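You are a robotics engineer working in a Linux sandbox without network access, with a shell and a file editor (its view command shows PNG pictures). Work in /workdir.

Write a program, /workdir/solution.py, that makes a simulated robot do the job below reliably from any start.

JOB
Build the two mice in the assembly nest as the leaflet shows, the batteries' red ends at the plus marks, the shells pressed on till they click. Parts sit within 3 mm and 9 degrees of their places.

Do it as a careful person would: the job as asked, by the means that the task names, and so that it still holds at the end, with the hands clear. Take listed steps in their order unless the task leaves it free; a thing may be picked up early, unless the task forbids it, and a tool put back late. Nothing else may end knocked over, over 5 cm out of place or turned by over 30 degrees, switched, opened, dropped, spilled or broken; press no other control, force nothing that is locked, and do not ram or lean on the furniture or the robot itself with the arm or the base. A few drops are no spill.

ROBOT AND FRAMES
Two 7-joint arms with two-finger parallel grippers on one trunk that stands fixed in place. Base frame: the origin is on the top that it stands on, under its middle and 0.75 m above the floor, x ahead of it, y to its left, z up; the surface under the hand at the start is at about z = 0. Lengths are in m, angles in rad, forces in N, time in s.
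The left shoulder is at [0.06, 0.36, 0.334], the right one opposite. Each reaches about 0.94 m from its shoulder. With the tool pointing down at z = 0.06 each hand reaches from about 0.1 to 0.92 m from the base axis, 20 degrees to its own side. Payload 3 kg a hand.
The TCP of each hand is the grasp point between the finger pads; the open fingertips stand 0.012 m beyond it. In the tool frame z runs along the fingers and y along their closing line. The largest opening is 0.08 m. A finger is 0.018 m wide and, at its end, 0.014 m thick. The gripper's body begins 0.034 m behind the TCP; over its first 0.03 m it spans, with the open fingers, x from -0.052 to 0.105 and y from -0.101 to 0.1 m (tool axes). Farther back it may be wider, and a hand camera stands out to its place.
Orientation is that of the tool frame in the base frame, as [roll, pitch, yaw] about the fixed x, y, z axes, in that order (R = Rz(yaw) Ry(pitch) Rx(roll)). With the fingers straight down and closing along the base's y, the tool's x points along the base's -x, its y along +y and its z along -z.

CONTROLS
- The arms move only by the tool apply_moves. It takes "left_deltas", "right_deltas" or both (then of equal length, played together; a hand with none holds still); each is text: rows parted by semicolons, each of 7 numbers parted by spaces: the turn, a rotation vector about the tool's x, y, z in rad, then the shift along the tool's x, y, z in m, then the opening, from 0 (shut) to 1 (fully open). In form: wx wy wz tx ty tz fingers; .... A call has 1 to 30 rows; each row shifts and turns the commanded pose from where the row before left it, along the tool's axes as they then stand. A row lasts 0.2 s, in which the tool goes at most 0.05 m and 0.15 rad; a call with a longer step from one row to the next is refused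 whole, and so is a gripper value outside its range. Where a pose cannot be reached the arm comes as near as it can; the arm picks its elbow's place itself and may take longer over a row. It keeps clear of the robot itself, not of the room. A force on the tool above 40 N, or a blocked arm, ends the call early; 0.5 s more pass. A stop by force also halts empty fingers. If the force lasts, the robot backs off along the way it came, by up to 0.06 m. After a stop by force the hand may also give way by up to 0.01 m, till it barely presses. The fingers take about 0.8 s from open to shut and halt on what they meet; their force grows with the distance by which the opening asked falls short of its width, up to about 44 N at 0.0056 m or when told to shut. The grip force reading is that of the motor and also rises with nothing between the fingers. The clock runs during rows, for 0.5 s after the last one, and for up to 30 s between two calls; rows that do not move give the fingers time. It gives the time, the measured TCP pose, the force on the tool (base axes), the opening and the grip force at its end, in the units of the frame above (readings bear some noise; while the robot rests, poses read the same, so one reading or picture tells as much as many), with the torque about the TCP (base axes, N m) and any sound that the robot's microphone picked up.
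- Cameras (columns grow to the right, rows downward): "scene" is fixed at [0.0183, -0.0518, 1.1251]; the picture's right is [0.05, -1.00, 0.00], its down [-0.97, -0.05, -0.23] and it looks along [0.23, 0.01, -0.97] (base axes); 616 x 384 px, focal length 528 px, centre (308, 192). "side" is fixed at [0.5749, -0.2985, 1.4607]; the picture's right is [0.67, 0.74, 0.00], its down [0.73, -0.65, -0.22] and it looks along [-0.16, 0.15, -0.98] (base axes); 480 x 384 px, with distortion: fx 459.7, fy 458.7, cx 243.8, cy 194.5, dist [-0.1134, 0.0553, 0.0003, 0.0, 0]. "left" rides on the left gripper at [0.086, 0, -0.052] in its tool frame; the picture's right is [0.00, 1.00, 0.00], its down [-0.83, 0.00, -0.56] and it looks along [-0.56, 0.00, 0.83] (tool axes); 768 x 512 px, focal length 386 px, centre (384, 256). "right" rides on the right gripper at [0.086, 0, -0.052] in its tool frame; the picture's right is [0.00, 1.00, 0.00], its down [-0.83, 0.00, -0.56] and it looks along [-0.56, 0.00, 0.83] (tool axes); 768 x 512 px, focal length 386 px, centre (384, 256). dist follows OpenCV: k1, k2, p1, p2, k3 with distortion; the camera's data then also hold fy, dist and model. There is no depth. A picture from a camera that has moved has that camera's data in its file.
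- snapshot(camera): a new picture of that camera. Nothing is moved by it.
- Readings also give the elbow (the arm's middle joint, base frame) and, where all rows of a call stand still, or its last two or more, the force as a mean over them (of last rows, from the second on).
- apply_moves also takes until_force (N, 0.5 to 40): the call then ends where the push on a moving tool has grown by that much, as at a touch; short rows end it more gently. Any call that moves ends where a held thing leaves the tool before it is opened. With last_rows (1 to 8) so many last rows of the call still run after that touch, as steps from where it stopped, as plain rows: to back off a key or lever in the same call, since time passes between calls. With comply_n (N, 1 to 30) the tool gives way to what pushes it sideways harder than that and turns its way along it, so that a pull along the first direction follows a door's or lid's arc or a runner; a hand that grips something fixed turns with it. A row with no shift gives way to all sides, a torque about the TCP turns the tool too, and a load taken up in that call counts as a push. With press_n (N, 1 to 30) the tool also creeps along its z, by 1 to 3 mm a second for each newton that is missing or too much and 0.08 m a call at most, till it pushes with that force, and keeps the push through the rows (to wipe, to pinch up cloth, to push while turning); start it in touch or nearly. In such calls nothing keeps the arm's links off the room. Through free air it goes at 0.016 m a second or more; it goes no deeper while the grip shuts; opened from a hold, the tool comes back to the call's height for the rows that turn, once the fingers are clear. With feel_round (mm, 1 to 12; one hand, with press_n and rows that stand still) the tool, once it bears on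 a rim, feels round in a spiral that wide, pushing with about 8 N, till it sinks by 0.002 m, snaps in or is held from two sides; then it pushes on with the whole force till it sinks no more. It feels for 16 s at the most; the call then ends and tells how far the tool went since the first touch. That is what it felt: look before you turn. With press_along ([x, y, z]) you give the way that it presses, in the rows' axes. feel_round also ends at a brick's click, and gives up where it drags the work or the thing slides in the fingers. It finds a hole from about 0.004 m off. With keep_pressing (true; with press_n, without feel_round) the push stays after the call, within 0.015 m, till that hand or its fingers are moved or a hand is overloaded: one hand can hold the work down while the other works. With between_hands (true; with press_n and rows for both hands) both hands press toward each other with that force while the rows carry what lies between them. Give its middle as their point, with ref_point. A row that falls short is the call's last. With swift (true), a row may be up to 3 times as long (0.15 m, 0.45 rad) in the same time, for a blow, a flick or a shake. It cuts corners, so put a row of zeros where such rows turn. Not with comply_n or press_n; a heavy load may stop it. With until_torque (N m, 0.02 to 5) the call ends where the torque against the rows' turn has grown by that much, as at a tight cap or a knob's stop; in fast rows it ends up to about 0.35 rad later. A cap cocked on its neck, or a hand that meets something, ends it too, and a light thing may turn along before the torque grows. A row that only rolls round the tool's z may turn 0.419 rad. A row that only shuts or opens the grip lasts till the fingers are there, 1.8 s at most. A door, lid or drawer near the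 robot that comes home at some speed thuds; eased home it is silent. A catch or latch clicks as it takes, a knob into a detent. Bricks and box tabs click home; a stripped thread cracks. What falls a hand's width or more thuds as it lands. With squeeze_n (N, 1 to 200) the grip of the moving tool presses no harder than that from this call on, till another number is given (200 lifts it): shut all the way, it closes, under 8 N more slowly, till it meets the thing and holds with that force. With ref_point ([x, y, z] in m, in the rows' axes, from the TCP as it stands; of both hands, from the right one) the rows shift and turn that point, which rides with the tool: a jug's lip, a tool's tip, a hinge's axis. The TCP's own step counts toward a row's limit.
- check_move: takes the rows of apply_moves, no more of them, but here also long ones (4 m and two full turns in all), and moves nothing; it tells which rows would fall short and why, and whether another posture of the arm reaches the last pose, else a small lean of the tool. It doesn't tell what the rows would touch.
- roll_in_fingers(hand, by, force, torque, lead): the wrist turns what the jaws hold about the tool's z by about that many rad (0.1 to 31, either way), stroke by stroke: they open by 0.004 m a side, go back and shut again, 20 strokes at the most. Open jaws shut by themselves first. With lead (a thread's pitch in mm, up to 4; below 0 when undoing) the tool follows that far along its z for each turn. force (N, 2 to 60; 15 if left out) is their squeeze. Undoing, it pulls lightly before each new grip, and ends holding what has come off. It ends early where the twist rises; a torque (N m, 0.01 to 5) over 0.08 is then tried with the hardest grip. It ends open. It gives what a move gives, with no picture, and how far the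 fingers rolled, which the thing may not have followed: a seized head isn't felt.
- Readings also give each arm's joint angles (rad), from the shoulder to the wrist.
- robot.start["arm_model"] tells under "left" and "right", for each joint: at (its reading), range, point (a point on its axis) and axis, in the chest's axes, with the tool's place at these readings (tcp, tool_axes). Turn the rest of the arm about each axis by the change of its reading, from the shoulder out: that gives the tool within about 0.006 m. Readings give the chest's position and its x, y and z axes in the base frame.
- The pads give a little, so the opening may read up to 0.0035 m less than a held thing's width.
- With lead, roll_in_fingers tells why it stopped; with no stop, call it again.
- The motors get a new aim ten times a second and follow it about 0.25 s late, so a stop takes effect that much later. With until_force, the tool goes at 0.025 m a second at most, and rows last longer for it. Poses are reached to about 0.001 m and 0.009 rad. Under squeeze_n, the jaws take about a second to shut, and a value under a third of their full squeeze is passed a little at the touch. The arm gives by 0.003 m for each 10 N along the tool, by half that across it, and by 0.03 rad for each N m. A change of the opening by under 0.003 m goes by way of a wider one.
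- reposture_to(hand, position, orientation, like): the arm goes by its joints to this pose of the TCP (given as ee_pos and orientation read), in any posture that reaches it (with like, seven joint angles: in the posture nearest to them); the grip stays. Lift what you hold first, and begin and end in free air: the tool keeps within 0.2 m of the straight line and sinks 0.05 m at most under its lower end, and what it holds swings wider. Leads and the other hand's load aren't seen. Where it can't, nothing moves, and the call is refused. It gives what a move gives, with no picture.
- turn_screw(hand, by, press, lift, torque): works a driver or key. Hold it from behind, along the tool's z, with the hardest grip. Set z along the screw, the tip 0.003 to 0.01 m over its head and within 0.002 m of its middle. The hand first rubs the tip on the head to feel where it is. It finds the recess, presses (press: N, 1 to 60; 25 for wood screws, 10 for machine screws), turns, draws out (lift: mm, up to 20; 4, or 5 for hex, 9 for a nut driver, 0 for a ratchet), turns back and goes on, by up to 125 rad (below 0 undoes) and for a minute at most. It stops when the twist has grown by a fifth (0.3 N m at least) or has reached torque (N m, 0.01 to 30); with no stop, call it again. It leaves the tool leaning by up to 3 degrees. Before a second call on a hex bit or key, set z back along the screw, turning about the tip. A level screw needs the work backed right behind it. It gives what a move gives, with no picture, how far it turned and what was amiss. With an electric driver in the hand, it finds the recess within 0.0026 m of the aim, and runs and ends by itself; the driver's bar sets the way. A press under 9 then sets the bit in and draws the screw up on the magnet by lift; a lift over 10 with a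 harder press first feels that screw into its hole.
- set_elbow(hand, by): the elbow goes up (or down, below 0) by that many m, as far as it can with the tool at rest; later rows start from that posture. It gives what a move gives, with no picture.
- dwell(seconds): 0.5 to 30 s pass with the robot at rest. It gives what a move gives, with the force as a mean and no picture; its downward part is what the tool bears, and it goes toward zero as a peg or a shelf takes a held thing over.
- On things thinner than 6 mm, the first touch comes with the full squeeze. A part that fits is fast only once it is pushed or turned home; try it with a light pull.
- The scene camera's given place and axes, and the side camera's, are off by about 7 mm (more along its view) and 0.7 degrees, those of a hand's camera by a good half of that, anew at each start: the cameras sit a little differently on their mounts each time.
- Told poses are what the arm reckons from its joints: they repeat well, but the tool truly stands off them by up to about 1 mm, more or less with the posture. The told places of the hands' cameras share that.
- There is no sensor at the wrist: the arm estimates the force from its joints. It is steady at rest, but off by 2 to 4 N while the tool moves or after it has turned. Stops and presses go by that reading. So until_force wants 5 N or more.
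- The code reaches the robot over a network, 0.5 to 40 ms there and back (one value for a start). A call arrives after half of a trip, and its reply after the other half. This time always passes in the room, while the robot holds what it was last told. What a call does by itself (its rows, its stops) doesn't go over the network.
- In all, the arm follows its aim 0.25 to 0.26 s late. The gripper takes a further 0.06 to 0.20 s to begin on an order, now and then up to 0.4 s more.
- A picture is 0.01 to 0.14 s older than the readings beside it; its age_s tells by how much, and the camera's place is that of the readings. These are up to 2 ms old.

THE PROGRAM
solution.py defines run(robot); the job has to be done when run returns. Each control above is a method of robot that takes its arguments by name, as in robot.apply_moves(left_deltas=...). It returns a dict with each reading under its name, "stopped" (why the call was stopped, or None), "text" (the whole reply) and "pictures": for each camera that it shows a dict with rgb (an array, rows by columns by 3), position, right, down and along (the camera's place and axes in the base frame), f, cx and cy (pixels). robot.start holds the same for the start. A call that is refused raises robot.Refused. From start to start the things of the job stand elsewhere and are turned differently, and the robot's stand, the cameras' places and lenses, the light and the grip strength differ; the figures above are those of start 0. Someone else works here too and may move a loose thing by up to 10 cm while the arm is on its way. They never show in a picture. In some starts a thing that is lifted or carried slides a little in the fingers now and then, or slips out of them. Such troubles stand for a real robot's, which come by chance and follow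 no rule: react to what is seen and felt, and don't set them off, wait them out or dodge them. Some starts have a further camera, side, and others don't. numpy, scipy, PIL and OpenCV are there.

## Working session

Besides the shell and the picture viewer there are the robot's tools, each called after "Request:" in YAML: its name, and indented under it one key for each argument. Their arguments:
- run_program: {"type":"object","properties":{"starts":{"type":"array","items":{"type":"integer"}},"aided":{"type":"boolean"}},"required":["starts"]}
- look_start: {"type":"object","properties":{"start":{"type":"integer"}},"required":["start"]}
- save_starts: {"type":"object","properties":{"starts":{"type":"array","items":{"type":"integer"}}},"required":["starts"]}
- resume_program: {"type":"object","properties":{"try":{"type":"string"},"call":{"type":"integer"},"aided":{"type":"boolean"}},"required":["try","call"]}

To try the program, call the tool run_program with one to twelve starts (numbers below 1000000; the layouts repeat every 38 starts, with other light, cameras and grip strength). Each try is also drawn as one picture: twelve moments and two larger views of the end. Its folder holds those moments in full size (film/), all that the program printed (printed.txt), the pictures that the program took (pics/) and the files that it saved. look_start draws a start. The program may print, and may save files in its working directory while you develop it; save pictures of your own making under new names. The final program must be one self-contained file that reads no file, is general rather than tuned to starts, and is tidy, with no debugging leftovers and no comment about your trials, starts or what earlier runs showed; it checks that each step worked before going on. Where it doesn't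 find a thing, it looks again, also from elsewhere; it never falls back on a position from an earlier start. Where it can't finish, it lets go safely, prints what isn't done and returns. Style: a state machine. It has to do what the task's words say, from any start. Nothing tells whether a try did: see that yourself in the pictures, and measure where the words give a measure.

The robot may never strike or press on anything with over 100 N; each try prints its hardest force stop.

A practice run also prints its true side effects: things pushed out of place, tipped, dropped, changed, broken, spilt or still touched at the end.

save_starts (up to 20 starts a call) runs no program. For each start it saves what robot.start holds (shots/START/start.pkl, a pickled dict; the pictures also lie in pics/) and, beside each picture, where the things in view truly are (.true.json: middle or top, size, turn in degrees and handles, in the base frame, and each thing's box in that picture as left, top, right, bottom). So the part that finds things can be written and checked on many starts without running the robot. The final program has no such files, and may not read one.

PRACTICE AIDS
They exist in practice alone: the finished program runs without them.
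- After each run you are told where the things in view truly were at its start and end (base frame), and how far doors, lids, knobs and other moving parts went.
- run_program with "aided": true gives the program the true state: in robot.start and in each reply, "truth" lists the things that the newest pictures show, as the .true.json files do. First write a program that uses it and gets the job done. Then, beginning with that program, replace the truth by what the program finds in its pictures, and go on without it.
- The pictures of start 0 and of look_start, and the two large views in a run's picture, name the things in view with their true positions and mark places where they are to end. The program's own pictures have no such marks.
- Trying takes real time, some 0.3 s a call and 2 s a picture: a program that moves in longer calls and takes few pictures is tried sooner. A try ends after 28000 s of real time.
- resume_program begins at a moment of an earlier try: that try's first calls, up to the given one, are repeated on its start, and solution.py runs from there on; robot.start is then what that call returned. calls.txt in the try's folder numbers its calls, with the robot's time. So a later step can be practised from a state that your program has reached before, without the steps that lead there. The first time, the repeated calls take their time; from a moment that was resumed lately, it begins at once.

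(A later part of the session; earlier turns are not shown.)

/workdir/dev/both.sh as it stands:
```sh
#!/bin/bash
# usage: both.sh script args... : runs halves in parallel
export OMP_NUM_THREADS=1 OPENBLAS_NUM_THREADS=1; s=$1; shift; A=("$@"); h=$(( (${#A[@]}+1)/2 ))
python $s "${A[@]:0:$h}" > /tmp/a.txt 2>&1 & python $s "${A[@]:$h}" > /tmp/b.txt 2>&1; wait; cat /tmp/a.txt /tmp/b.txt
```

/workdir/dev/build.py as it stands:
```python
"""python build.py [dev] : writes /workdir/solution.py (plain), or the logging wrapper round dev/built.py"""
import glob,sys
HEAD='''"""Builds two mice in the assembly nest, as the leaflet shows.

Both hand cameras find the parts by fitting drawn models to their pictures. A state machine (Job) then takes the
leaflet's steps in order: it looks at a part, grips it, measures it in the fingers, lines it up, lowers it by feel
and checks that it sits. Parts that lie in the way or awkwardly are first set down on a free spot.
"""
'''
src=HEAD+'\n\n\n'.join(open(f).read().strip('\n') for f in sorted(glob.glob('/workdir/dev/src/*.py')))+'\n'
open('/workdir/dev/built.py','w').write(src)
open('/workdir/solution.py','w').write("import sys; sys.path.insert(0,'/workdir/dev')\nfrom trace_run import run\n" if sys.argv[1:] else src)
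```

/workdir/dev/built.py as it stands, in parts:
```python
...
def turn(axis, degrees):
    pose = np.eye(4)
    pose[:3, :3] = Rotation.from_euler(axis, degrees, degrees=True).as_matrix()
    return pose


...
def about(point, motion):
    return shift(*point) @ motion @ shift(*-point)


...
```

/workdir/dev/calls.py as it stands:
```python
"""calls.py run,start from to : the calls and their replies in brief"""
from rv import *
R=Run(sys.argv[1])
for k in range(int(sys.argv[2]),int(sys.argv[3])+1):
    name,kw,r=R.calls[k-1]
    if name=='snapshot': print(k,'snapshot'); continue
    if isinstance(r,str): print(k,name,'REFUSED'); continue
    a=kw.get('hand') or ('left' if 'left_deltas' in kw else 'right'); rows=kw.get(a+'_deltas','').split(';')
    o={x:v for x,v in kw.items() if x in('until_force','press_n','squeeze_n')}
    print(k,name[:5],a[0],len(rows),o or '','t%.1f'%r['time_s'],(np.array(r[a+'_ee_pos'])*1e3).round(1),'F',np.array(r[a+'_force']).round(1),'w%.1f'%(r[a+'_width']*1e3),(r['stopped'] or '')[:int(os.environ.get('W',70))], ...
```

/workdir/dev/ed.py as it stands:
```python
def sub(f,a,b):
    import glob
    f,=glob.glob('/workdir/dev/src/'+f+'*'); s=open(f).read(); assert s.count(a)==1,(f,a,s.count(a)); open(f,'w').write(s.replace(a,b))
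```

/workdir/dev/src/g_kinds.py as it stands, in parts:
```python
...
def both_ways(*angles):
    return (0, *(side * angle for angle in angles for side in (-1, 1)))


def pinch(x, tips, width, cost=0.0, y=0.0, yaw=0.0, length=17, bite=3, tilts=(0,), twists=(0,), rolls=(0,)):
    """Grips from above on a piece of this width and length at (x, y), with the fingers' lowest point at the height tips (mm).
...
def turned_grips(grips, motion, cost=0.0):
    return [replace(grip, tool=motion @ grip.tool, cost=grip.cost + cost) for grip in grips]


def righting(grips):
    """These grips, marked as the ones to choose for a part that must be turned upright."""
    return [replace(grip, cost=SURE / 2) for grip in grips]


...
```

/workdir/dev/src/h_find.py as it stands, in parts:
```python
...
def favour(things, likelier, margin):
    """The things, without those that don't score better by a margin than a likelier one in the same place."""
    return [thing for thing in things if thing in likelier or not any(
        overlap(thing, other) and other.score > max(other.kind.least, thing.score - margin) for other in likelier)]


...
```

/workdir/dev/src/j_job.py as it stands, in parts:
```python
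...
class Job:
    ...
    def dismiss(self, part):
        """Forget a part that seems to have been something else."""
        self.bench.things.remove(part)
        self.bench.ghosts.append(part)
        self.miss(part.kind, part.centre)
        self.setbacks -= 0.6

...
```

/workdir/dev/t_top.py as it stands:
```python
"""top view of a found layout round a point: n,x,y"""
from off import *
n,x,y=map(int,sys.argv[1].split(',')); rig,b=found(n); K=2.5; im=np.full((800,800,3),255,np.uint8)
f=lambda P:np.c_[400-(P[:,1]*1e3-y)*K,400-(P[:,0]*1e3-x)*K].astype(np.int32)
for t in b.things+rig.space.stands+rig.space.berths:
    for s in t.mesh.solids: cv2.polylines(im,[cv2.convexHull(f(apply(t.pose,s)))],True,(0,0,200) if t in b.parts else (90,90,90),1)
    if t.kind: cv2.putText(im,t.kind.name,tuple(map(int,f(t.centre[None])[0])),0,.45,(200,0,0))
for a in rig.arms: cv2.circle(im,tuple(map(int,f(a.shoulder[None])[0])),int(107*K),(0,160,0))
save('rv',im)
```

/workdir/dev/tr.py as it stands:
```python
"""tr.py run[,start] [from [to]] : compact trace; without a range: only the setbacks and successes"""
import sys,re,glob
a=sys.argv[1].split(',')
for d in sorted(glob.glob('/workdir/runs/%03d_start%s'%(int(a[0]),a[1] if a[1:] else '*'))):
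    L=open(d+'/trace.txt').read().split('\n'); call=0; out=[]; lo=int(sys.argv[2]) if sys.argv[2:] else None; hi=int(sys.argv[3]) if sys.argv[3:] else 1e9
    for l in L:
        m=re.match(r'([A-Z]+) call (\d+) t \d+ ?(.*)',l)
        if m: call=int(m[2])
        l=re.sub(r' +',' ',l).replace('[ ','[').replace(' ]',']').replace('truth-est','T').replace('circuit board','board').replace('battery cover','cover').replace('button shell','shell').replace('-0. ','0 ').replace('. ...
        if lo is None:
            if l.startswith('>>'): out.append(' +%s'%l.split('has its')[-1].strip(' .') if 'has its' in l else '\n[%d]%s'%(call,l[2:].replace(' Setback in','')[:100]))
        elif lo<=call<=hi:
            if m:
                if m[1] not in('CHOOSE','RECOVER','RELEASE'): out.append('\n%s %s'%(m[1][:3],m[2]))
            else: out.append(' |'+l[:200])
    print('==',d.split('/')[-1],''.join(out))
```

```bash
cd /workdir/dev; cat > e1.py <<'E'
from ed import sub
sub('g_','''    for angle in both_ways(*range(88, 180, 6))[1:]:     # for one that lies upside down
        grips += turned_grips(pinch(12.9, -1.5, 35.7), about(np.array([12.9, 0, 4]) * MM, turn("y", angle)), abs(angle) / 50 - 0.6)
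''','''    for angle in (98, 106, 112, 118, 132, 148, 164, 180, 200):      # for one that lies upside down
        over = turned_grips(pinch(12.9, -1.5, 35.7), about(np.array([12.9, 0, 4]) * MM, turn("y", angle)), angle / 100)
        grips += righting(over) if angle < 120 else over
''')
E
python e1.py; export OMP_NUM_THREADS=1; ./both.sh t_fall.py 0,board,1 3,board,2 5,board,1 8,board,1 11,board,2 14,board,1 | cut -c1-300
```

```text
0 circuit board 1 3s at [444. 197.   6.] r g0.1 c7.1 tilt30/64 ->('y', -54)('y', 0) drop0; r g0.0 c0.2 tilt0/0 SEATED
3 circuit board 2 6s at [178. 231.   9.] r g1.6 c20.1 tilt16/16 ->('y', -148) drop0; l g0.1 c10.4 tilt30/64 ->('y', -54)('y', 0) drop0; l g0.0 c0.5 tilt0/0 SEATED
5 circuit board 1 8s at [179. 251.   6.] r g1.8 c20.9 tilt32/32 ->('y', -148) drop0; r g0.1 c11.6 tilt30/64 ->('y', -54)('y', 0) drop0; r g0.0 c0.1 tilt0/0 SEATED
8 circuit board 1 8s at [186. -26.   6.] l g1.5 c19.7 tilt0/0 ->('y', -148) drop0; l g0.1 c10.0 tilt30/64 ->('y', -54)('y', 0) drop0; r g0.0 c0.5 tilt0/0 SEATED
11 circuit board 2 5s at [364.  69.   9.] STUCK white button shell
14 circuit board 1 5s at [437. 305.   6.] l g1.6 c20.1 tilt16/16 ->('y', -148) drop0; r g0.1 c10.8 tilt30/64 ->('y', -54)('y', 0) drop0; r g0.0 c0.1 tilt0/0 SEATED
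```

```bash
cd /workdir/dev; ./both.sh t_plan.py 30 21 33 9 | cut -c1-300; python build.py dev
```

```text
30 32s ~rec:r g3.1 c10.9
21 24s nest ~bat:l g5.6 c13.7
33 44s nest SHOVE circuit board [-32.  56.] gap0 tilt25 c6.8 ~cirboa:l g4.8 c13.7
9 28s blocker SHOVE receiver [-61.  22.] gap0 tilt14 c2.4
```

Request:
run_program:
  starts: [68,71,42,43,44,45,46,49,50,51,52,53]
  aided: true

```text
start 68: the program ran to its end; ended at 981 s after 544 calls; force stops 1, the hardest at 49 N; side effects: none; picture: runs/029_start68/film.png
truly, at the start (base frame, m): white mouse base middle [0.356, 0.16, 0.008], turned -93.0 degrees; circuit board middle [0.41, 0.174, 0.014], turned -59.0 degrees; red-tipped battery middle [0.173, 0.05, 0.005], turned 178.0 degrees; small receiver middle [0.046, 0.232, 0.009], turned 51.0 degrees; blue mouse base middle [0.22, -0.469, 0.008], turned -66.0 degrees; circuit board middle [0.418, -0.112, 0.009], turned 166.0 degrees; scroll wheel middle [0.224, -0.265, 0.026], turned -116.0 degrees; red-tipped battery middle [0.15, -0.066, 0.005], turned -132.0 degrees; white button shell middle [0.361, 0.3, 0.015], turned -71.0 degrees; white battery cover middle [0.322, 0.398, 0.015], turned 128.0 degrees; blue button shell middle [0.535, -0.382, 0.015], turned -134.0 degrees; blue battery cover middle [0.389, -0.221, 0.015], turned -129.0 degrees; leaflet middle [0.552, -0.006, 0.133], turned -88.0 degrees; parts holder middle [0.224, -0.265, 0.014], turned -116.0 degrees
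truly, at the end (base frame, m): white mouse base middle [0.314, 0.045, 0.028], turned -90.0 degrees; scroll wheel middle [0.341, 0.045, 0.045], turned -90.0 degrees; red-tipped battery middle [0.299, 0.045, 0.033], turned -90.0 degrees; blue mouse base middle [0.316, -0.065, 0.028], turned -89.0 degrees; circuit board middle [0.335, -0.065, 0.039], turned -88.0 degrees; scroll wheel middle [0.343, -0.065, 0.045], turned -88.0 degrees; red-tipped battery middle [0.3, -0.066, 0.033], turned -89.0 degrees; white button shell middle [0.341, 0.045, 0.042], turned -91.0 degrees; white battery cover middle [0.288, 0.045, 0.042], turned -91.0 degrees; blue button shell middle [0.344, -0.065, 0.043], turned -89.0 degrees; blue battery cover middle [0.29, -0.065, 0.042], turned -89.0 degrees
[342] Setback in GRASP: the fingers met something 28 mm above the receiver
[345] Setback in EXAMINE: the right arm was stopped: stopped (right hand): the force on the tool passed its limit at
[544] Both mice are built. | real 1320s wait 876s

start 71: the program ran to its end; ended at 1136 s after 614 calls; force stops 0; side effects: none; picture: runs/029_start71/film.png
truly, at the start (base frame, m): white mouse base middle [0.223, 0.554, 0.008], turned 174.0 degrees; circuit board middle [0.178, 0.399, 0.009], turned 65.0 degrees; scroll wheel middle [0.28, 0.385, 0.026], turned -90.0 degrees; red-tipped battery middle [0.187, 0.236, 0.005], turned 69.0 degrees; small receiver middle [0.603, 0.413, 0.009], turned -53.0 degrees; blue mouse base middle [0.516, -0.228, 0.008], turned -153.0 degrees; circuit board middle [0.139, -0.091, 0.009], turned -70.0 degrees; red-tipped battery middle [0.444, 0.036, 0.013], turned 88.0 degrees; white button shell middle [0.258, 0.176, 0.015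], turned -86.0 degrees; white battery cover middle [0.422, 0.532, 0.015], turned 144.0 degrees; blue button shell middle [0.346, -0.027, 0.015], turned -53.0 degrees; blue battery cover middle [0.384, -0.144, 0.015], turned 68.0 degrees; leaflet middle [0.586, 0.135, 0.133], turned -86.0 degrees; parts holder middle [0.28, 0.385, 0.014], turned -90.0 degrees; parts holder middle [0.215, -0.103, 0.014], turned -77.0 degrees
truly, at the end (base frame, m): white mouse base middle [0.364, 0.196, 0.028], turned -90.0 degrees; circuit board middle [0.383, 0.196, 0.039], turned -90.0 degrees; red-tipped battery middle [0.349, 0.196, 0.033], turned -90.0 degrees; blue mouse base middle [0.366, 0.085, 0.028], turned -90.0 degrees; circuit board middle [0.385, 0.084, 0.039], turned -91.0 degrees; scroll wheel middle [0.393, 0.084, 0.045], turned -90.0 degrees; red-tipped battery middle [0.35, 0.085, 0.033], turned -91.0 degrees; white button shell middle [0.392, 0.196, 0.042], turned -90.0 degrees; white battery cover middle [0.338, 0.196, 0.042], turned -90.0 degrees; blue button shell middle [0.393, 0.085, 0.042], turned -91.0 degrees; blue battery cover middle [0.34, 0.085, 0.042], turned -90.0 degrees
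[614] Both mice are built. | real 1440s wait 980s

start 42: the program ran to its end; ended at 918 s after 494 calls; force stops 0; side effects: none; picture: runs/029_start42/film.png
truly, at the start (base frame, m): white mouse base middle [0.194, 0.053, 0.008], turned 101.0 degrees; circuit board middle [0.359, 0.151, 0.017], turned 49.0 degrees; scroll wheel middle [0.282, 0.395, 0.026], turned -84.0 degrees; red-tipped battery middle [0.442, 0.343, 0.005], turned -8.0 degrees; small receiver middle [0.364, 0.368, 0.009], turned 179.0 degrees; blue mouse base middle [0.141, -0.151, 0.008], turned -51.0 degrees; circuit board middle [0.347, -0.203, 0.009], turned 10.0 degrees; scroll wheel middle [0.28, -0.105, 0.026], turned -90.0 degrees; red-tipped battery middle [0.299, -0.248, 0.005], turned 175.0 degrees; white button shell middle [0.505, 0.456, 0.015], turned -54.0 degrees; white battery cover middle [0.314, 0.583, 0.015], turned 104.0 degrees; blue button shell middle [0.399, -0.075, 0.015], turned 27.0 degrees; blue battery cover middle [0.622, -0.156, 0.015], turned -138.0 degrees; leaflet middle [0.587, 0.155, 0.133], turned -91.0 degrees; parts holder middle [0.282, 0.395, 0.014], turned -84.0 degrees; parts holder middle [0.28, -0.105, 0.014], turned -90.0 degrees
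truly, at the end (base frame, m): white mouse base middle [0.366, 0.194, 0.028], turned -89.0 degrees; circuit board middle [0.385, 0.085, 0.039], turned -91.0 degrees; scroll wheel middle [0.392, 0.195, 0.045], turned 90.0 degrees; red-tipped battery middle [0.349, 0.195, 0.033], turned -89.0 degrees; blue mouse base middle [0.365, 0.086, 0.028], turned -91.0 degrees; circuit board middle [0.385, 0.195, 0.039], turned -89.0 degrees; scroll wheel middle [0.393, 0.085, 0.045], turned -90.0 degrees; red-tipped battery middle [0.349, 0.086, 0.033], turned -91.0 degrees; small receiver middle [0.33, 0.086, 0.037], turned 90.0 degrees; white button shell middle [0.393, 0.195, 0.042], turned -89.0 degrees; white battery cover middle [0.339, 0.194, 0.042], turned -90.0 degrees; blue button shell middle [0.392, 0.085, 0.042], turned -91.0 degrees; blue battery cover middle [0.339, 0.086, 0.042], turned -90.0 degrees
[365] Setback in GRASP: the white button shell doesn't show where it lay
[372] Setback in EXAMINE: the white button shell seems to lie elsewhere
[374] Setback in EXAMINE: what seemed to be a white button shell doesn't look like one from close by
[454] Setback in ALIGN: the blue battery cover has shifted in the fingers
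[494] Both mice are built. | real 1345s wait 837s

start 43: the program ran to its end; ended at 957 s after 544 calls; force stops 1, the hardest at 40 N; side effects: none; picture: runs/029_start43/film.png
truly, at the start (base frame, m): white mouse base middle [0.086, 0.177, 0.008], turned -174.0 degrees; circuit board middle [0.225, 0.288, 0.015], turned 14.0 degrees; scroll wheel middle [0.284, 0.36, 0.026], turned -92.0 degrees; red-tipped battery middle [0.488, 0.14, 0.005], turned -99.0 degrees; small receiver middle [0.468, 0.369, 0.009], turned -34.0 degrees; blue mouse base middle [0.191, 0.089, 0.008], turned -32.0 degrees; circuit board middle [0.174, -0.012, 0.009], turned -17.0 degrees; scroll wheel middle [0.297, -0.096, 0.026], turned -86.0 degrees; red-tipped battery middle [0.196, -0.221, 0.005], turned 78.0 degrees; small receiver middle [0.457, -0.022, 0.009], turned -31.0 degrees; white button shell middle [0.425, 0.292, 0.015], turned 23.0 degrees; white battery cover middle [0.342, 0.567, 0.015], turned 30.0 degrees; blue button shell middle [0.436, -0.08, 0.015], turned 24.0 degrees; blue battery cover middle [0.392, -0.201, 0.015], turned -94.0 degrees; parts holder middle [0.297, -0.096, 0.014], turned -86.0 degrees; leaflet middle [0.619, 0.14, 0.133], turned -90.0 degrees
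truly, at the end (base frame, m): white mouse base middle [0.364, 0.195, 0.028], turned -90.0 degrees; circuit board middle [0.384, 0.196, 0.039], turned -90.0 degrees; scroll wheel middle [0.392, 0.196, 0.045], turned -91.0 degrees; red-tipped battery middle [0.349, 0.196, 0.033], turned -90.0 degrees; blue mouse base middle [0.365, 0.086, 0.028], turned -90.0 degrees; circuit board middle [0.384, 0.086, 0.039], turned -90.0 degrees; scroll wheel middle [0.392, 0.086, 0.045], turned -90.0 degrees; red-tipped battery middle [0.349, 0.086, 0.033], turned -90.0 degrees; white button shell middle [0.392, 0.195, 0.042], turned -90.0 degrees; white battery cover middle [0.338, 0.195, 0.042], turned -90.0 degrees; blue button shell middle [0.392, 0.086, 0.042], turned -90.0 degrees; blue battery cover middle [0.339, 0.086, 0.042], turned -91.0 degrees
[544] Both mice are built. | real 1295s wait 876s

start 44: the program ran to its end; ended at 787 s after 446 calls; force stops 0; side effects: none; picture: runs/029_start44/film.png
truly, at the start (base frame, m): white mouse base middle [0.374, 0.257, 0.008], turned -78.0 degrees; circuit board middle [0.168, 0.143, 0.009], turned 43.0 degrees; scroll wheel middle [0.232, 0.273, 0.026], turned -94.0 degrees; red-tipped battery middle [0.388, 0.056, 0.013], turned -130.0 degrees; small receiver middle [0.403, 0.404, 0.009], turned -131.0 degrees; blue mouse base middle [0.197, -0.18, 0.008], turned -52.0 degrees; circuit board middle [0.287, 0.134, 0.017], turned -128.0 degrees; scroll wheel middle [0.328, -0.242, 0.026], turned -83.0 degrees; red-tipped battery middle [0.397, -0.426, 0.005], turned 143.0 degrees; small receiver middle [0.444, -0.305, 0.009], turned 126.0 degrees; white button shell middle [0.338,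 0.363, 0.015], turned 172.0 degrees; white battery cover middle [0.504, 0.376, 0.015], turned 101.0 degrees; blue button shell middle [0.23, 0.007, 0.015], turned -169.0 degrees; blue battery cover middle [0.466, -0.23, 0.015], turned -170.0 degrees; leaflet middle [0.604, 0.074, 0.133], turned -93.0 degrees; parts holder middle [0.328, -0.242, 0.014], turned -83.0 degrees
truly, at the end (base frame, m): white mouse base middle [0.365, 0.094, 0.028], turned -90.0 degrees; circuit board middle [0.385, -0.014, 0.039], turned -91.0 degrees; scroll wheel middle [0.393, 0.095, 0.045], turned -91.0 degrees; red-tipped battery middle [0.349, 0.094, 0.033], turned -90.0 degrees; small receiver middle [0.33, 0.095, 0.037], turned 90.0 degrees; blue mouse base middle [0.365, -0.014, 0.028], turned -91.0 degrees; circuit board middle [0.385, 0.095, 0.039], turned -90.0 degrees; scroll wheel middle [0.393, -0.014, 0.045], turned -91.0 degrees; red-tipped battery middle [0.349, -0.014, 0.033], turned -91.0 degrees; small receiver middle [0.33, -0.013, 0.037], turned -91.0 degrees; white button shell middle [0.392, 0.094, 0.042], turned -90.0 degrees; white battery cover middle [0.339, 0.094, 0.042], turned -90.0 degrees; blue button shell middle [0.392, -0.014, 0.042], turned -91.0 degrees; blue battery cover middle [0.339, -0.014, 0.042], turned -90.0 degrees
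[446] Both mice are built. | real 1113s wait 725s

start 45: the program ran to its end; ended at 1159 s after 618 calls; force stops 0; side effects: none; picture: runs/029_start45/film.png
truly, at the start (base frame, m): white mouse base middle [0.422, -0.202, 0.008], turned -114.0 degrees; circuit board middle [0.306, -0.162, 0.021], turned -63.0 degrees; scroll wheel middle [0.28, -0.115, 0.026], turned -90.0 degrees; red-tipped battery middle [0.398, -0.359, 0.013], turned 79.0 degrees; blue mouse base middle [0.409, -0.632, 0.008], turned -156.0 degrees; circuit board middle [0.226, -0.628, 0.016], turned -162.0 degrees; scroll wheel middle [0.283, -0.604, 0.026], turned -89.0 degrees; red-tipped battery middle [0.279, -0.795, 0.005], turned 141.0 degrees; small receiver middle [0.302, -0.732, 0.009], turned 7.0 degrees; white button shell middle [0.377, -0.046, 0.015], turned -63.0 degrees; white battery cover middle [0.447, 0.043, 0.015], turned -173.0 degrees; blue button shell middle [0.55, -0.738, 0.015], turned -9.0 degrees; blue battery cover middle [0.122, -0.673, 0.015], turned 149.0 degrees; leaflet middle [0.616, -0.364, 0.133], turned -91.0 degrees; guide bridge middle [0.465, 0.24, 0.006], turned -87.0 degrees; parts holder middle [0.283, -0.604, 0.014], turned -89.0 degrees
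truly, at the end (base frame, m): white mouse base middle [0.365, -0.306, 0.028], turned -89.0 degrees; circuit board middle [0.385, -0.306, 0.039], turned -89.0 degrees; scroll wheel middle [0.392, -0.305, 0.045], turned -89.0 degrees; red-tipped battery middle [0.35, -0.306, 0.033], turned -89.0 degrees; small receiver middle [0.331, -0.415, 0.037], turned -90.0 degrees; blue mouse base middle [0.366, -0.415, 0.028], turned -90.0 degrees; circuit board middle [0.386, -0.415, 0.039], turned -89.0 degrees; scroll wheel middle [0.394, -0.415, 0.045], turned -89.0 degrees; red-tipped battery middle [0.35, -0.416, 0.033], turned -90.0 degrees; white button shell middle [0.394, -0.305, 0.041], turned -87.0 degrees; white battery cover middle [0.339, -0.306, 0.042], turned -91.0 degrees; blue button shell middle [0.394, -0.415, 0.043], turned -89.0 degrees; blue battery cover middle [0.34, -0.415, 0.042], turned -89.0 degrees
[33] Setback in GRASP: the white base doesn't show where it lay
[41] Setback in EXAMINE: the white base seems to lie elsewhere
[168] Setback in ALIGN: the circuit board has shifted in the fingers
[618] Both mice are built. | real 1521s wait 980s

start 46: the program ran to its end; ended at 1044 s after 552 calls; force stops 0; side effects: none; picture: runs/029_start46/film.png
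truly, at the start (base frame, m): white mouse base middle [0.357, 0.157, 0.008], turned -73.0 degrees; circuit board middle [0.192, 0.096, 0.009], turned 51.0 degrees; scroll wheel middle [0.21, 0.252, 0.026], turned -71.0 degrees; red-tipped battery middle [0.312, 0.273, 0.005], turned 177.0 degrees; blue mouse base middle [0.408, -0.183, 0.008], turned 17.0 degrees; circuit board middle [0.181, -0.031, 0.009], turned -115.0 degrees; scroll wheel middle [0.295, -0.272, 0.026], turned -87.0 degrees; red-tipped battery middle [0.177, -0.081, 0.005], turned -62.0 degrees; white button shell middle [0.477, 0.223, 0.015], turned 176.0 degrees; white battery cover middle [0.411, 0.4, 0.015], turned -21.0 degrees; blue button shell middle [0.393, -0.312, 0.015], turned 143.0 degrees; blue battery cover middle [0.349, -0.443, 0.015], turned 84.0 degrees; leaflet middle [0.619, -0.01, 0.133], turned -90.0 degrees; guide bridge middle [0.465, 0.59, 0.006], turned -87.0 degrees
truly, at the end (base frame, m): white mouse base middle [0.364, 0.045, 0.028], turned -90.0 degrees; circuit board middle [0.383, -0.066, 0.039], turned -91.0 degrees; scroll wheel middle [0.392, 0.044, 0.045], turned -90.0 degrees; red-tipped battery middle [0.348, 0.044, 0.033], turned -90.0 degrees; blue mouse base middle [0.364, -0.066, 0.028], turned -91.0 degrees; circuit board middle [0.384, 0.045, 0.039], turned -90.0 degrees; scroll wheel middle [0.391, -0.066, 0.045], turned -90.0 degrees; red-tipped battery middle [0.348, -0.066, 0.033], turned -91.0 degrees; white button shell middle [0.391, 0.044, 0.042], turned -91.0 degrees; white battery cover middle [0.338, 0.045, 0.042], turned -91.0 degrees; blue button shell middle [0.391, -0.066, 0.042], turned -90.0 degrees; blue battery cover middle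 [0.338, -0.065, 0.042], turned -90.0 degrees
[254] Setback in EXAMINE: the receiver isn't where it was
[552] Both mice are built. | real 1437s wait 910s

start 49: the program ran to its end; ended at 878 s after 488 calls; force stops 0; side effects: none; picture: runs/029_start49/film.png
truly, at the start (base frame, m): white mouse base middle [0.228, -0.088, 0.008], turned 42.0 degrees; circuit board middle [0.169, 0.134, 0.009], turned 51.0 degrees; scroll wheel middle [0.275, 0.161, 0.026], turned -91.0 degrees; red-tipped battery middle [0.358, 0.184, 0.005], turned 40.0 degrees; small receiver middle [0.46, 0.09, 0.009], turned 156.0 degrees; blue mouse base middle [0.415, -0.282, 0.008], turned 178.0 degrees; circuit board middle [0.375, 0.013, 0.029], turned -34.0 degrees; scroll wheel middle [0.286, -0.299, 0.026], turned -85.0 degrees; red-tipped battery middle [0.508, -0.371, 0.005], turned -95.0 degrees; small receiver middle [0.36, -0.279, 0.009], turned 82.0 degrees; white button shell middle [0.394, 0.112, 0.015], turned -57.0 degrees; white battery cover middle [0.605, 0.305, 0.015], turned -75.0 degrees; blue button shell middle [0.12, -0.137, 0.015], turned 79.0 degrees; blue battery cover middle [0.531, -0.529, 0.015], turned -105.0 degrees; leaflet middle [0.612, -0.115, 0.133], turned -91.0 degrees; parts holder middle [0.285, -0.299, 0.014], turned -85.0 degrees
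truly, at the end (base frame, m): white mouse base middle [0.366, -0.006, 0.028], turned -89.0 degrees; circuit board middle [0.384, -0.115, 0.039], turned -89.0 degrees; scroll wheel middle [0.394, -0.006, 0.045], turned -88.0 degrees; red-tipped battery middle [0.35, -0.006, 0.033], turned -89.0 degrees; blue mouse base middle [0.365, -0.115, 0.028], turned -89.0 degrees; circuit board middle [0.386, -0.006, 0.039], turned -89.0 degrees; scroll wheel middle [0.392, -0.114, 0.045], turned -89.0 degrees; red-tipped battery middle [0.349, -0.115, 0.033], turned -89.0 degrees; small receiver middle [0.33, -0.115, 0.037], turned 91.0 degrees; white button shell middle [0.393, -0.005, 0.042], turned -89.0 degrees; white battery cover middle [0.34, -0.007, 0.042], turned -88.0 degrees; blue button shell middle [0.392, -0.114, 0.042], turned -89.0 degrees; blue battery cover middle [0.338, -0.115, 0.042], turned -89.0 degrees
[138] Setback in ALIGN: the circuit board has shifted in the fingers
[163] Setback in GRASP: the fingers shut to 14.3 mm on the wheel
[328] Setback in ALIGN: the left arm was stopped: stopped (left hand): the held thing left the tool; the commanded p
[488] Both mice are built. | real 1268s wait 797s

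start 50: the program ran to its end; ended at 1140 s after 571 calls; force stops 0; side effects: none; picture: runs/029_start50/film.png
truly, at the start (base frame, m): white mouse base middle [0.412, 0.213, 0.008], turned -94.0 degrees; circuit board middle [0.146, 0.202, 0.015], turned -116.0 degrees; scroll wheel middle [0.206, 0.226, 0.026], turned -59.0 degrees; red-tipped battery middle [0.337, 0.048, 0.013], turned 107.0 degrees; blue mouse base middle [0.303, -0.189, 0.008], turned -105.0 degrees; circuit board middle [0.086, -0.101, 0.016], turned 50.0 degrees; scroll wheel middle [0.143, -0.116, 0.026], turned -83.0 degrees; red-tipped battery middle [0.305, -0.278, 0.005], turned 51.0 degrees; white button shell middle [0.41, 0.323, 0.015], turned -115.0 degrees; white battery cover middle [0.395, 0.426, 0.015], turned 69.0 degrees; blue button shell middle [0.429, -0.239, 0.015], turned -75.0 degrees; blue battery cover middle [0.453, -0.347, 0.015], turned 76.0 degrees; leaflet middle [0.6, -0.022, 0.133], turned -84.0 degrees
truly, at the end (base frame, m): white mouse base middle [0.366, 0.095, 0.028], turned -91.0 degrees; circuit board middle [0.386, 0.096, 0.039], turned -91.0 degrees; scroll wheel middle [0.394, 0.095, 0.045], turned -90.0 degrees; red-tipped battery middle [0.35, 0.095, 0.033], turned -91.0 degrees; blue mouse base middle [0.365, -0.014, 0.028], turned -91.0 degrees; circuit board middle [0.384, -0.015, 0.039], turned -91.0 degrees; scroll wheel middle [0.392, -0.015, 0.045], turned -90.0 degrees; red-tipped battery middle [0.349, -0.014, 0.033], turned -91.0 degrees; white button shell middle [0.393, 0.095, 0.042], turned -91.0 degrees; white battery cover middle [0.34, 0.096, 0.042], turned -91.0 degrees; blue button shell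 middle [0.392, -0.015, 0.042], turned -90.0 degrees; blue battery cover middle [0.339, -0.014, 0.042], turned -90.0 degrees
[571] Both mice are built. | real 1621s wait 936s

start 51: the program ran to its end; ended at 425 s after 111 calls; force stops 0; side effects: none; picture: runs/029_start51/film.png
truly, at the start (base frame, m): white mouse base middle [0.284, 0.365, 0.008], turned -59.0 degrees; circuit board middle [0.15, 0.076, 0.009], turned -42.0 degrees; scroll wheel middle [0.197, 0.134, 0.026], turned -63.0 degrees; red-tipped battery middle [0.436, -0.105, 0.013], turned 145.0 degrees; small receiver middle [0.202, -0.186, 0.009], turned 133.0 degrees; blue mouse base middle [0.381, -0.215, 0.008], turned -73.0 degrees; circuit board middle [0.167, -0.267, 0.009], turned 16.0 degrees; scroll wheel middle [0.266, -0.271, 0.026], turned -90.0 degrees; red-tipped battery middle [0.192, -0.032, 0.005], turned -62.0 degrees; small receiver middle [0.487, -0.159, 0.009], turned -175.0 degrees; white button shell middle [0.53, 0.338, 0.015], turned 13.0 degrees; white battery cover middle [0.408, 0.113, 0.015], turned 17.0 degrees; blue button shell middle [0.383, -0.347, 0.015], turned -174.0 degrees; blue battery cover middle [0.561, -0.405, 0.015], turned 165.0 degrees; leaflet middle [0.619, -0.06, 0.133], turned -90.0 degrees; parts holder middle [0.266, -0.271, 0.014], turned -90.0 degrees
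truly, at the end (base frame, m): white mouse base middle [0.284, 0.365, 0.008], turned -59.0 degrees; circuit board middle [0.15, 0.076, 0.009], turned -42.0 degrees; scroll wheel middle [0.197, 0.134, 0.026], turned -63.0 degrees; red-tipped battery middle [0.436, -0.105, 0.013], turned 145.0 degrees; small receiver middle [0.202, -0.186, 0.009], turned 133.0 degrees; blue mouse base middle [0.402, 0.26, 0.008], turned 0.0 degrees; circuit board middle [0.167, -0.267, 0.009], turned 16.0 degrees; scroll wheel middle [0.266, -0.271, 0.026], turned -90.0 degrees; red-tipped battery middle [0.192, -0.032, 0.005], turned -62.0 degrees; small receiver middle [0.159, -0.12, 0.009], turned 0.0 degrees; white button shell middle [0.53, 0.338, 0.015], turned 13.0 degrees; white battery cover middle [0.408, 0.113, 0.015], turned 17.0 degrees; blue button shell middle [0.383, -0.347, 0.015], turned -174.0 degrees; blue battery cover middle [0.561, -0.405, 0.015], turned 165.0 degrees
[82] Setback in PLAN: there is no way to grip the battery
[84] Setback in PLAN: there is no way to grip the battery
[86] Setback in PLAN: there is no way to grip the battery
[88] Setback in PLAN: there is no way to grip the battery
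[90] Setback in PLAN: there is no way to grip the battery
[108] Setback in PLAN: there is no way to grip the battery
[111] Not built in: the white mouse's white base, the blue mouse's blue base, the white mouse's circuit board, the b | real 995s wait 287s

start 52: the program ran to its end; ended at 1111 s after 586 calls; force stops 1, the hardest at 40 N; side effects: none; picture: runs/029_start52/film.png
truly, at the start (base frame, m): white mouse base middle [0.366, 0.326, 0.008], turned -98.0 degrees; circuit board middle [0.43, 0.591, 0.009], turned -43.0 degrees; scroll wheel middle [0.248, 0.356, 0.026], turned -89.0 degrees; red-tipped battery middle [0.407, 0.144, 0.013], turned -146.0 degrees; small receiver middle [0.422, 0.443, 0.009], turned -32.0 degrees; blue mouse base middle [0.187, 0.183, 0.008], turned -49.0 degrees; circuit board middle [0.115, 0.022, 0.009], turned 94.0 degrees; scroll wheel middle [0.189, -0.074, 0.026], turned -81.0 degrees; red-tipped battery middle [0.298, -0.119, 0.005], turned 42.0 degrees; small receiver middle [0.389, -0.28, 0.009], turned -63.0 degrees; white button shell middle [0.343, 0.446, 0.015], turned -76.0 degrees; white battery cover middle [0.338, 0.545, 0.015], turned 171.0 degrees; blue button shell middle [0.378, -0.066, 0.015], turned 178.0 degrees; blue battery cover middle [0.486, -0.265, 0.015], turned -149.0 degrees; leaflet middle [0.614, 0.107, 0.133], turned -90.0 degrees; parts holder middle [0.248, 0.356, 0.014], turned -89.0 degrees
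truly, at the end (base frame, m): white mouse base middle [0.366, 0.196, 0.028], turned -91.0 degrees; circuit board middle [0.385, 0.085, 0.039], turned -91.0 degrees; scroll wheel middle [0.394, 0.196, 0.045], turned -92.0 degrees; red-tipped battery middle [0.351, 0.086, 0.033], turned -91.0 degrees; blue mouse base middle [0.366, 0.085, 0.028], turned -91.0 degrees; circuit board middle [0.386, 0.196, 0.039], turned -91.0 degrees; scroll wheel middle [0.393, 0.085, 0.045], turned -91.0 degrees; red-tipped battery middle [0.351, 0.196, 0.033], turned -91.0 degrees; white button shell middle [0.393, 0.195, 0.042], turned -90.0 degrees; white battery cover middle [0.34, 0.196, 0.042], turned -91.0 degrees; blue button shell middle [0.394, 0.085, 0.042], turned -91.0 degrees; blue battery cover middle [0.34, 0.086, 0.042], turned -90.0 degrees
[367] Setback in GRASP: the blue button shell doesn't show where it lay
[373] Setback in EXAMINE: the blue button shell seems to lie elsewhere
[375] Setback in EXAMINE: what seemed to be a blue button shell doesn't look like one from close by
[382] Setback in EXAMINE: what seemed to be a blue button shell doesn't look like one from close by
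[388] Setback in EXAMINE: what seemed to be a blue button shell doesn't look like one from close by
[586] Both mice are built. | real 1528s wait 974s

start 53: the program ran to its end; ended at 850 s after 475 calls; force stops 0; side effects: none; picture: runs/029_start53/film.png
truly, at the start (base frame, m): white mouse base middle [0.393, 0.219, 0.008], turned -75.0 degrees; circuit board middle [0.444, 0.034, 0.017], turned 120.0 degrees; scroll wheel middle [0.271, 0.238, 0.026], turned -89.0 degrees; red-tipped battery middle [0.493, 0.316, 0.005], turned 82.0 degrees; blue mouse base middle [0.146, -0.075, 0.008], turned 34.0 degrees; circuit board middle [0.301, -0.19, 0.009], turned 59.0 degrees; scroll wheel middle [0.246, -0.294, 0.026], turned -84.0 degrees; red-tipped battery middle [0.325, -0.434, 0.005], turned 19.0 degrees; small receiver middle [0.202, -0.183, 0.009], turned 20.0 degrees; white button shell middle [0.301, 0.377, 0.015], turned 54.0 degrees; white battery cover middle [0.104, 0.113, 0.015], turned -98.0 degrees; blue button shell middle [0.46, -0.155, 0.015], turned 22.0 degrees; blue battery cover middle [0.421, -0.306, 0.015], turned 72.0 degrees; leaflet middle [0.619, -0.01, 0.133], turned -90.0 degrees; parts holder middle [0.271, 0.238, 0.014], turned -89.0 degrees
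truly, at the end (base frame, m): white mouse base middle [0.366, 0.045, 0.028], turned -89.0 degrees; circuit board middle [0.384, -0.066, 0.039], turned -90.0 degrees; scroll wheel middle [0.393, 0.045, 0.045], turned -90.0 degrees; red-tipped battery middle [0.35, 0.045, 0.033], turned -90.0 degrees; small receiver middle [0.331, 0.045, 0.037], turned -89.0 degrees; blue mouse base middle [0.365, -0.066, 0.028], turned -90.0 degrees; circuit board middle [0.385, 0.045, 0.039], turned -90.0 degrees; scroll wheel middle [0.392, -0.066, 0.045], turned -90.0 degrees; red-tipped battery middle [0.35, -0.066, 0.033], turned -90.0 degrees; white button shell middle [0.393, 0.045, 0.042], turned -90.0 degrees; white battery cover middle [0.34, 0.045, 0.042], turned -89.0 degrees; blue button shell middle [0.393, -0.065, 0.042], turned -90.0 degrees; blue battery cover middle [0.339, -0.066, 0.042], turned -90.0 degrees
[45] Setback in ALIGN: the circuit board has shifted in the fingers
[251] Setback in ALIGN: the right arm was stopped: stopped (right hand): the held thing left the tool; the commanded
[419] Setback in EXAMINE: the blue battery cover seems to lie elsewhere
[475] Both mice are built. | real 1165s wait 791s
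```

```bash
cd /workdir/dev
python tr.py 29,51 0 90 | cut -c1-260; W=130 python calls.py 29,68 338 349 | cut -c1-240; python tr.py 29,68 335 365 | cut -c1-300; grep -h "passed its limit" ../runs/029_start{43,52}/trace.txt | cut -c1-250
```

```text
== 029_start51 
SUR 0 | refit nest [-0.2 -1.3 -0.6 0 -0.1 -0.1] 0.86 pic 7  | found battery 1.44 pic 7 | things nest 0.86; leaflet 1.27; holder 1.21; holder 1.14; board 1.20; board 1.14; blue cover 1.59; white cover 1.58; white shell 1.53; white base 1.42; blue shell 1.40; bl
EXA 24 | found battery 1.47; receiver 1.49 pic 8
PLA 30
EXA 30 | found battery 1.45; receiver 1.49 pic 9
PLA 32 | pick left grip 20 cost 0.8 total 7.0 gap 12 [487.1 -158.2 9.1] [] [0.9 0.7 0 1.7 0 0.7 1] T [-0.1 -0.8 -0.1] tilt 0/0
GRA 32 | refit receiver [-0.3 -1 -0.1 0 0 -0.1] 0.89 pic 10 T [0.9 -1 -0] tilt 0/0
INS 41 | grip [0.6 0 0.4] [-0.3 0.4 0.1] moved 0.8 score 0.73 w 7.0 pic 11 T [1.6 0.3 0.9] tilt 0/1 | put None cost 0.4 [159.5 -119.7 21.8] [1.3 0.3 0 2.4 0 0.4 -1.8]
ALI 42 | grip [-0.1 0.1 0.1] [0.1 0.2 0] moved 0.2 score 0.79 w 7.0 pic 12 T [-0.8 -0.7 0.3] tilt 0/0
LOW 46 | lowered [-0.2 0.3 0.1 -0.1 0.2 -0.1] F [0.2 -0.3 0.5] []
EXA 52 | found blue base 1.16; battery 1.46 pic 13
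PLA 56
EXA 56 | found holder 1.25; blue base 1.56; wheel 1.15 pic 14
PLA 58 | pick left grip 52 cost 2.0 total 8.3 gap 12 [380.2 -214.8 7.5] [] [1.1 0.6 0 1.8 0 0.7 -1.7] T [0.8 -0.2 0.5] tilt 0/0
GRA 58 | refit blue base [0.3 -0.2 -0.5 0.1 0.2 -0.1] 0.71 pic 15 T [0.4 -0.2 1.1] tilt 0/0
INS 67 | grip [-0.1 0.2 -0.3] [0.1 -0.1 0.3] moved 0.5 score 0.38 w 17.0 pic 16 T [0.5 -0.3 1.3] tilt 0/0 | put None cost 0.4 [399.9 225.8 21.4] [0.4 0 0 2.8 0 0.3 -1.2]
ALI 68 | grip [0 0 0] [0 0.1 -0] moved 0.2 score 0.45 w 17.0 pic 17 T [0 -0.5 1.2] tilt 0/0
LOW 72 | lowered [-0.6 0.3 0.6 0.3 0 0.1] F [0 -0.5 -0.3] []
EXA 78 | found battery 1.48 pic 18
PLA 82 |>> Setback in PLAN: there is no way to grip the battery
EXA 82 | found battery 1.48 pic 19
PLA 84 |>> Setback in PLAN: there is no way to grip the battery
EXA 84 | found battery 1.50 pic 20
PLA 86 |>> Setback in PLAN: there is no way to grip the battery
EXA 86 | found battery 1.49 pic 21
PLA 88 |>> Setback in PLAN: there is no way to grip the battery
EXA 88 | found battery 1.48 pic 22
PLA 90 |>> Setback in PLAN: there is no way to grip the battery
EXA 90 | found battery 1.49 pic 23
338 repos r 1  t604.2 [ 47.5 229.8  90.9] F [3.9 4.6 0.4] w31.0   
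339 apply r 4 {'until_force': 10} t606.3 [ 47.6 229.8  63.9] F [-0.8 -0.2 -0.2] w31.0   
340 snapshot
341 apply r 5 {'until_force': 10} t608.4 [ 47.3 229.8  46.8] F [-0.3 -1.2 -0.4] w31.0   
342 apply r 9 {'until_force': 7} t609.1 [ 47.3 229.8  46.9] F [-0.1 -0.1  0. ] w31.0   
343 apply r 4  t610.5 [ 47.9 230.1  84.2] F [ 0.4  1.  -1.7] w31.0   
344 apply r 3 {'squeeze_n': 200} t612.0 [ 41.5 226.   83.9] F [-10.7 -10.8   4.5] w77.5   
345 repos r 1  t615.5 [ 59.3 229.3  94.5] F [ 4.2 -8.3  8. ] w74.2 stopped (right hand): the force on the tool passed its limit at 49 N (the readings are from after the stop) (hand on the robot's b  
346 apply r 3 {'squeeze_n': 200} t617.5 [ 47.5 227.4  89.6] F [-17.2  -2.7  -6.3] w77.5   
347 repos r 1  t623.0 [431.4  79.6 333.6] F [-0.3 -0.8  0.2] w79.9   
348 repos r 1  t625.1 [ 399.1 -359.5  600.5] F [-2.5 -3.2 -1.6] w79.9   
349 repos l 1  t627.4 [353.5 206.9 365.7] F [ 0.5 -0.3 -1.8] w79.9   
== 029_start68 
EXA 344 | call 345 reposture_to stopped (right hand): the force on the tool passed its limit at 49 N (the readings are from after the stop) (hand on the robot's body); the commanded pose is now the measured on |>> Setback in EXAMINE: the right arm was stopped: stopped (right hand): the force on the 
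EXA 346 | found receiver 1.54 pic 67
PLA 352 | pick right grip 104 cost 3.1 total 12.8 gap 12 [46.1 232.6 9.1] ['white'] [0.9 0.6 0.7 2.3 0.8 -0.1 -1.5] T [-0.1 -0.6 -0.1] tilt 0/0
GRA 352 | refit receiver [0.2 0 -0.1 0 0 0.3] 0.87 pic 68 T [-0.2 -0.5 -0.1] tilt 0/0
INS 365 | grip [0.4 0 -0.2] [0.1 -0.2 -0.1] moved 0.5 score 0.68 w 16.5 pic 69 T [-0.4 0 0.6] tilt 0/0 | put None cost 2.3 [342.1 172.3 18.7] [0.9 0.8 0.2 1.5 0 1.4 -2.9]
   call 64 apply_moves stopped in row 9 (right hand): the force on the tool passed its limit at 40 N (the readings are from after the stop); the commanded pose is now the measured one None
   call 406 apply_moves stopped in row 9 (left hand): the force on the tool passed its limit at 40 N (the readings are from after the stop); the commanded pose is now the measured one None
```

```bash
cd /workdir/dev; python t_top.py 13,440,-100
```

```text
(no output)
```

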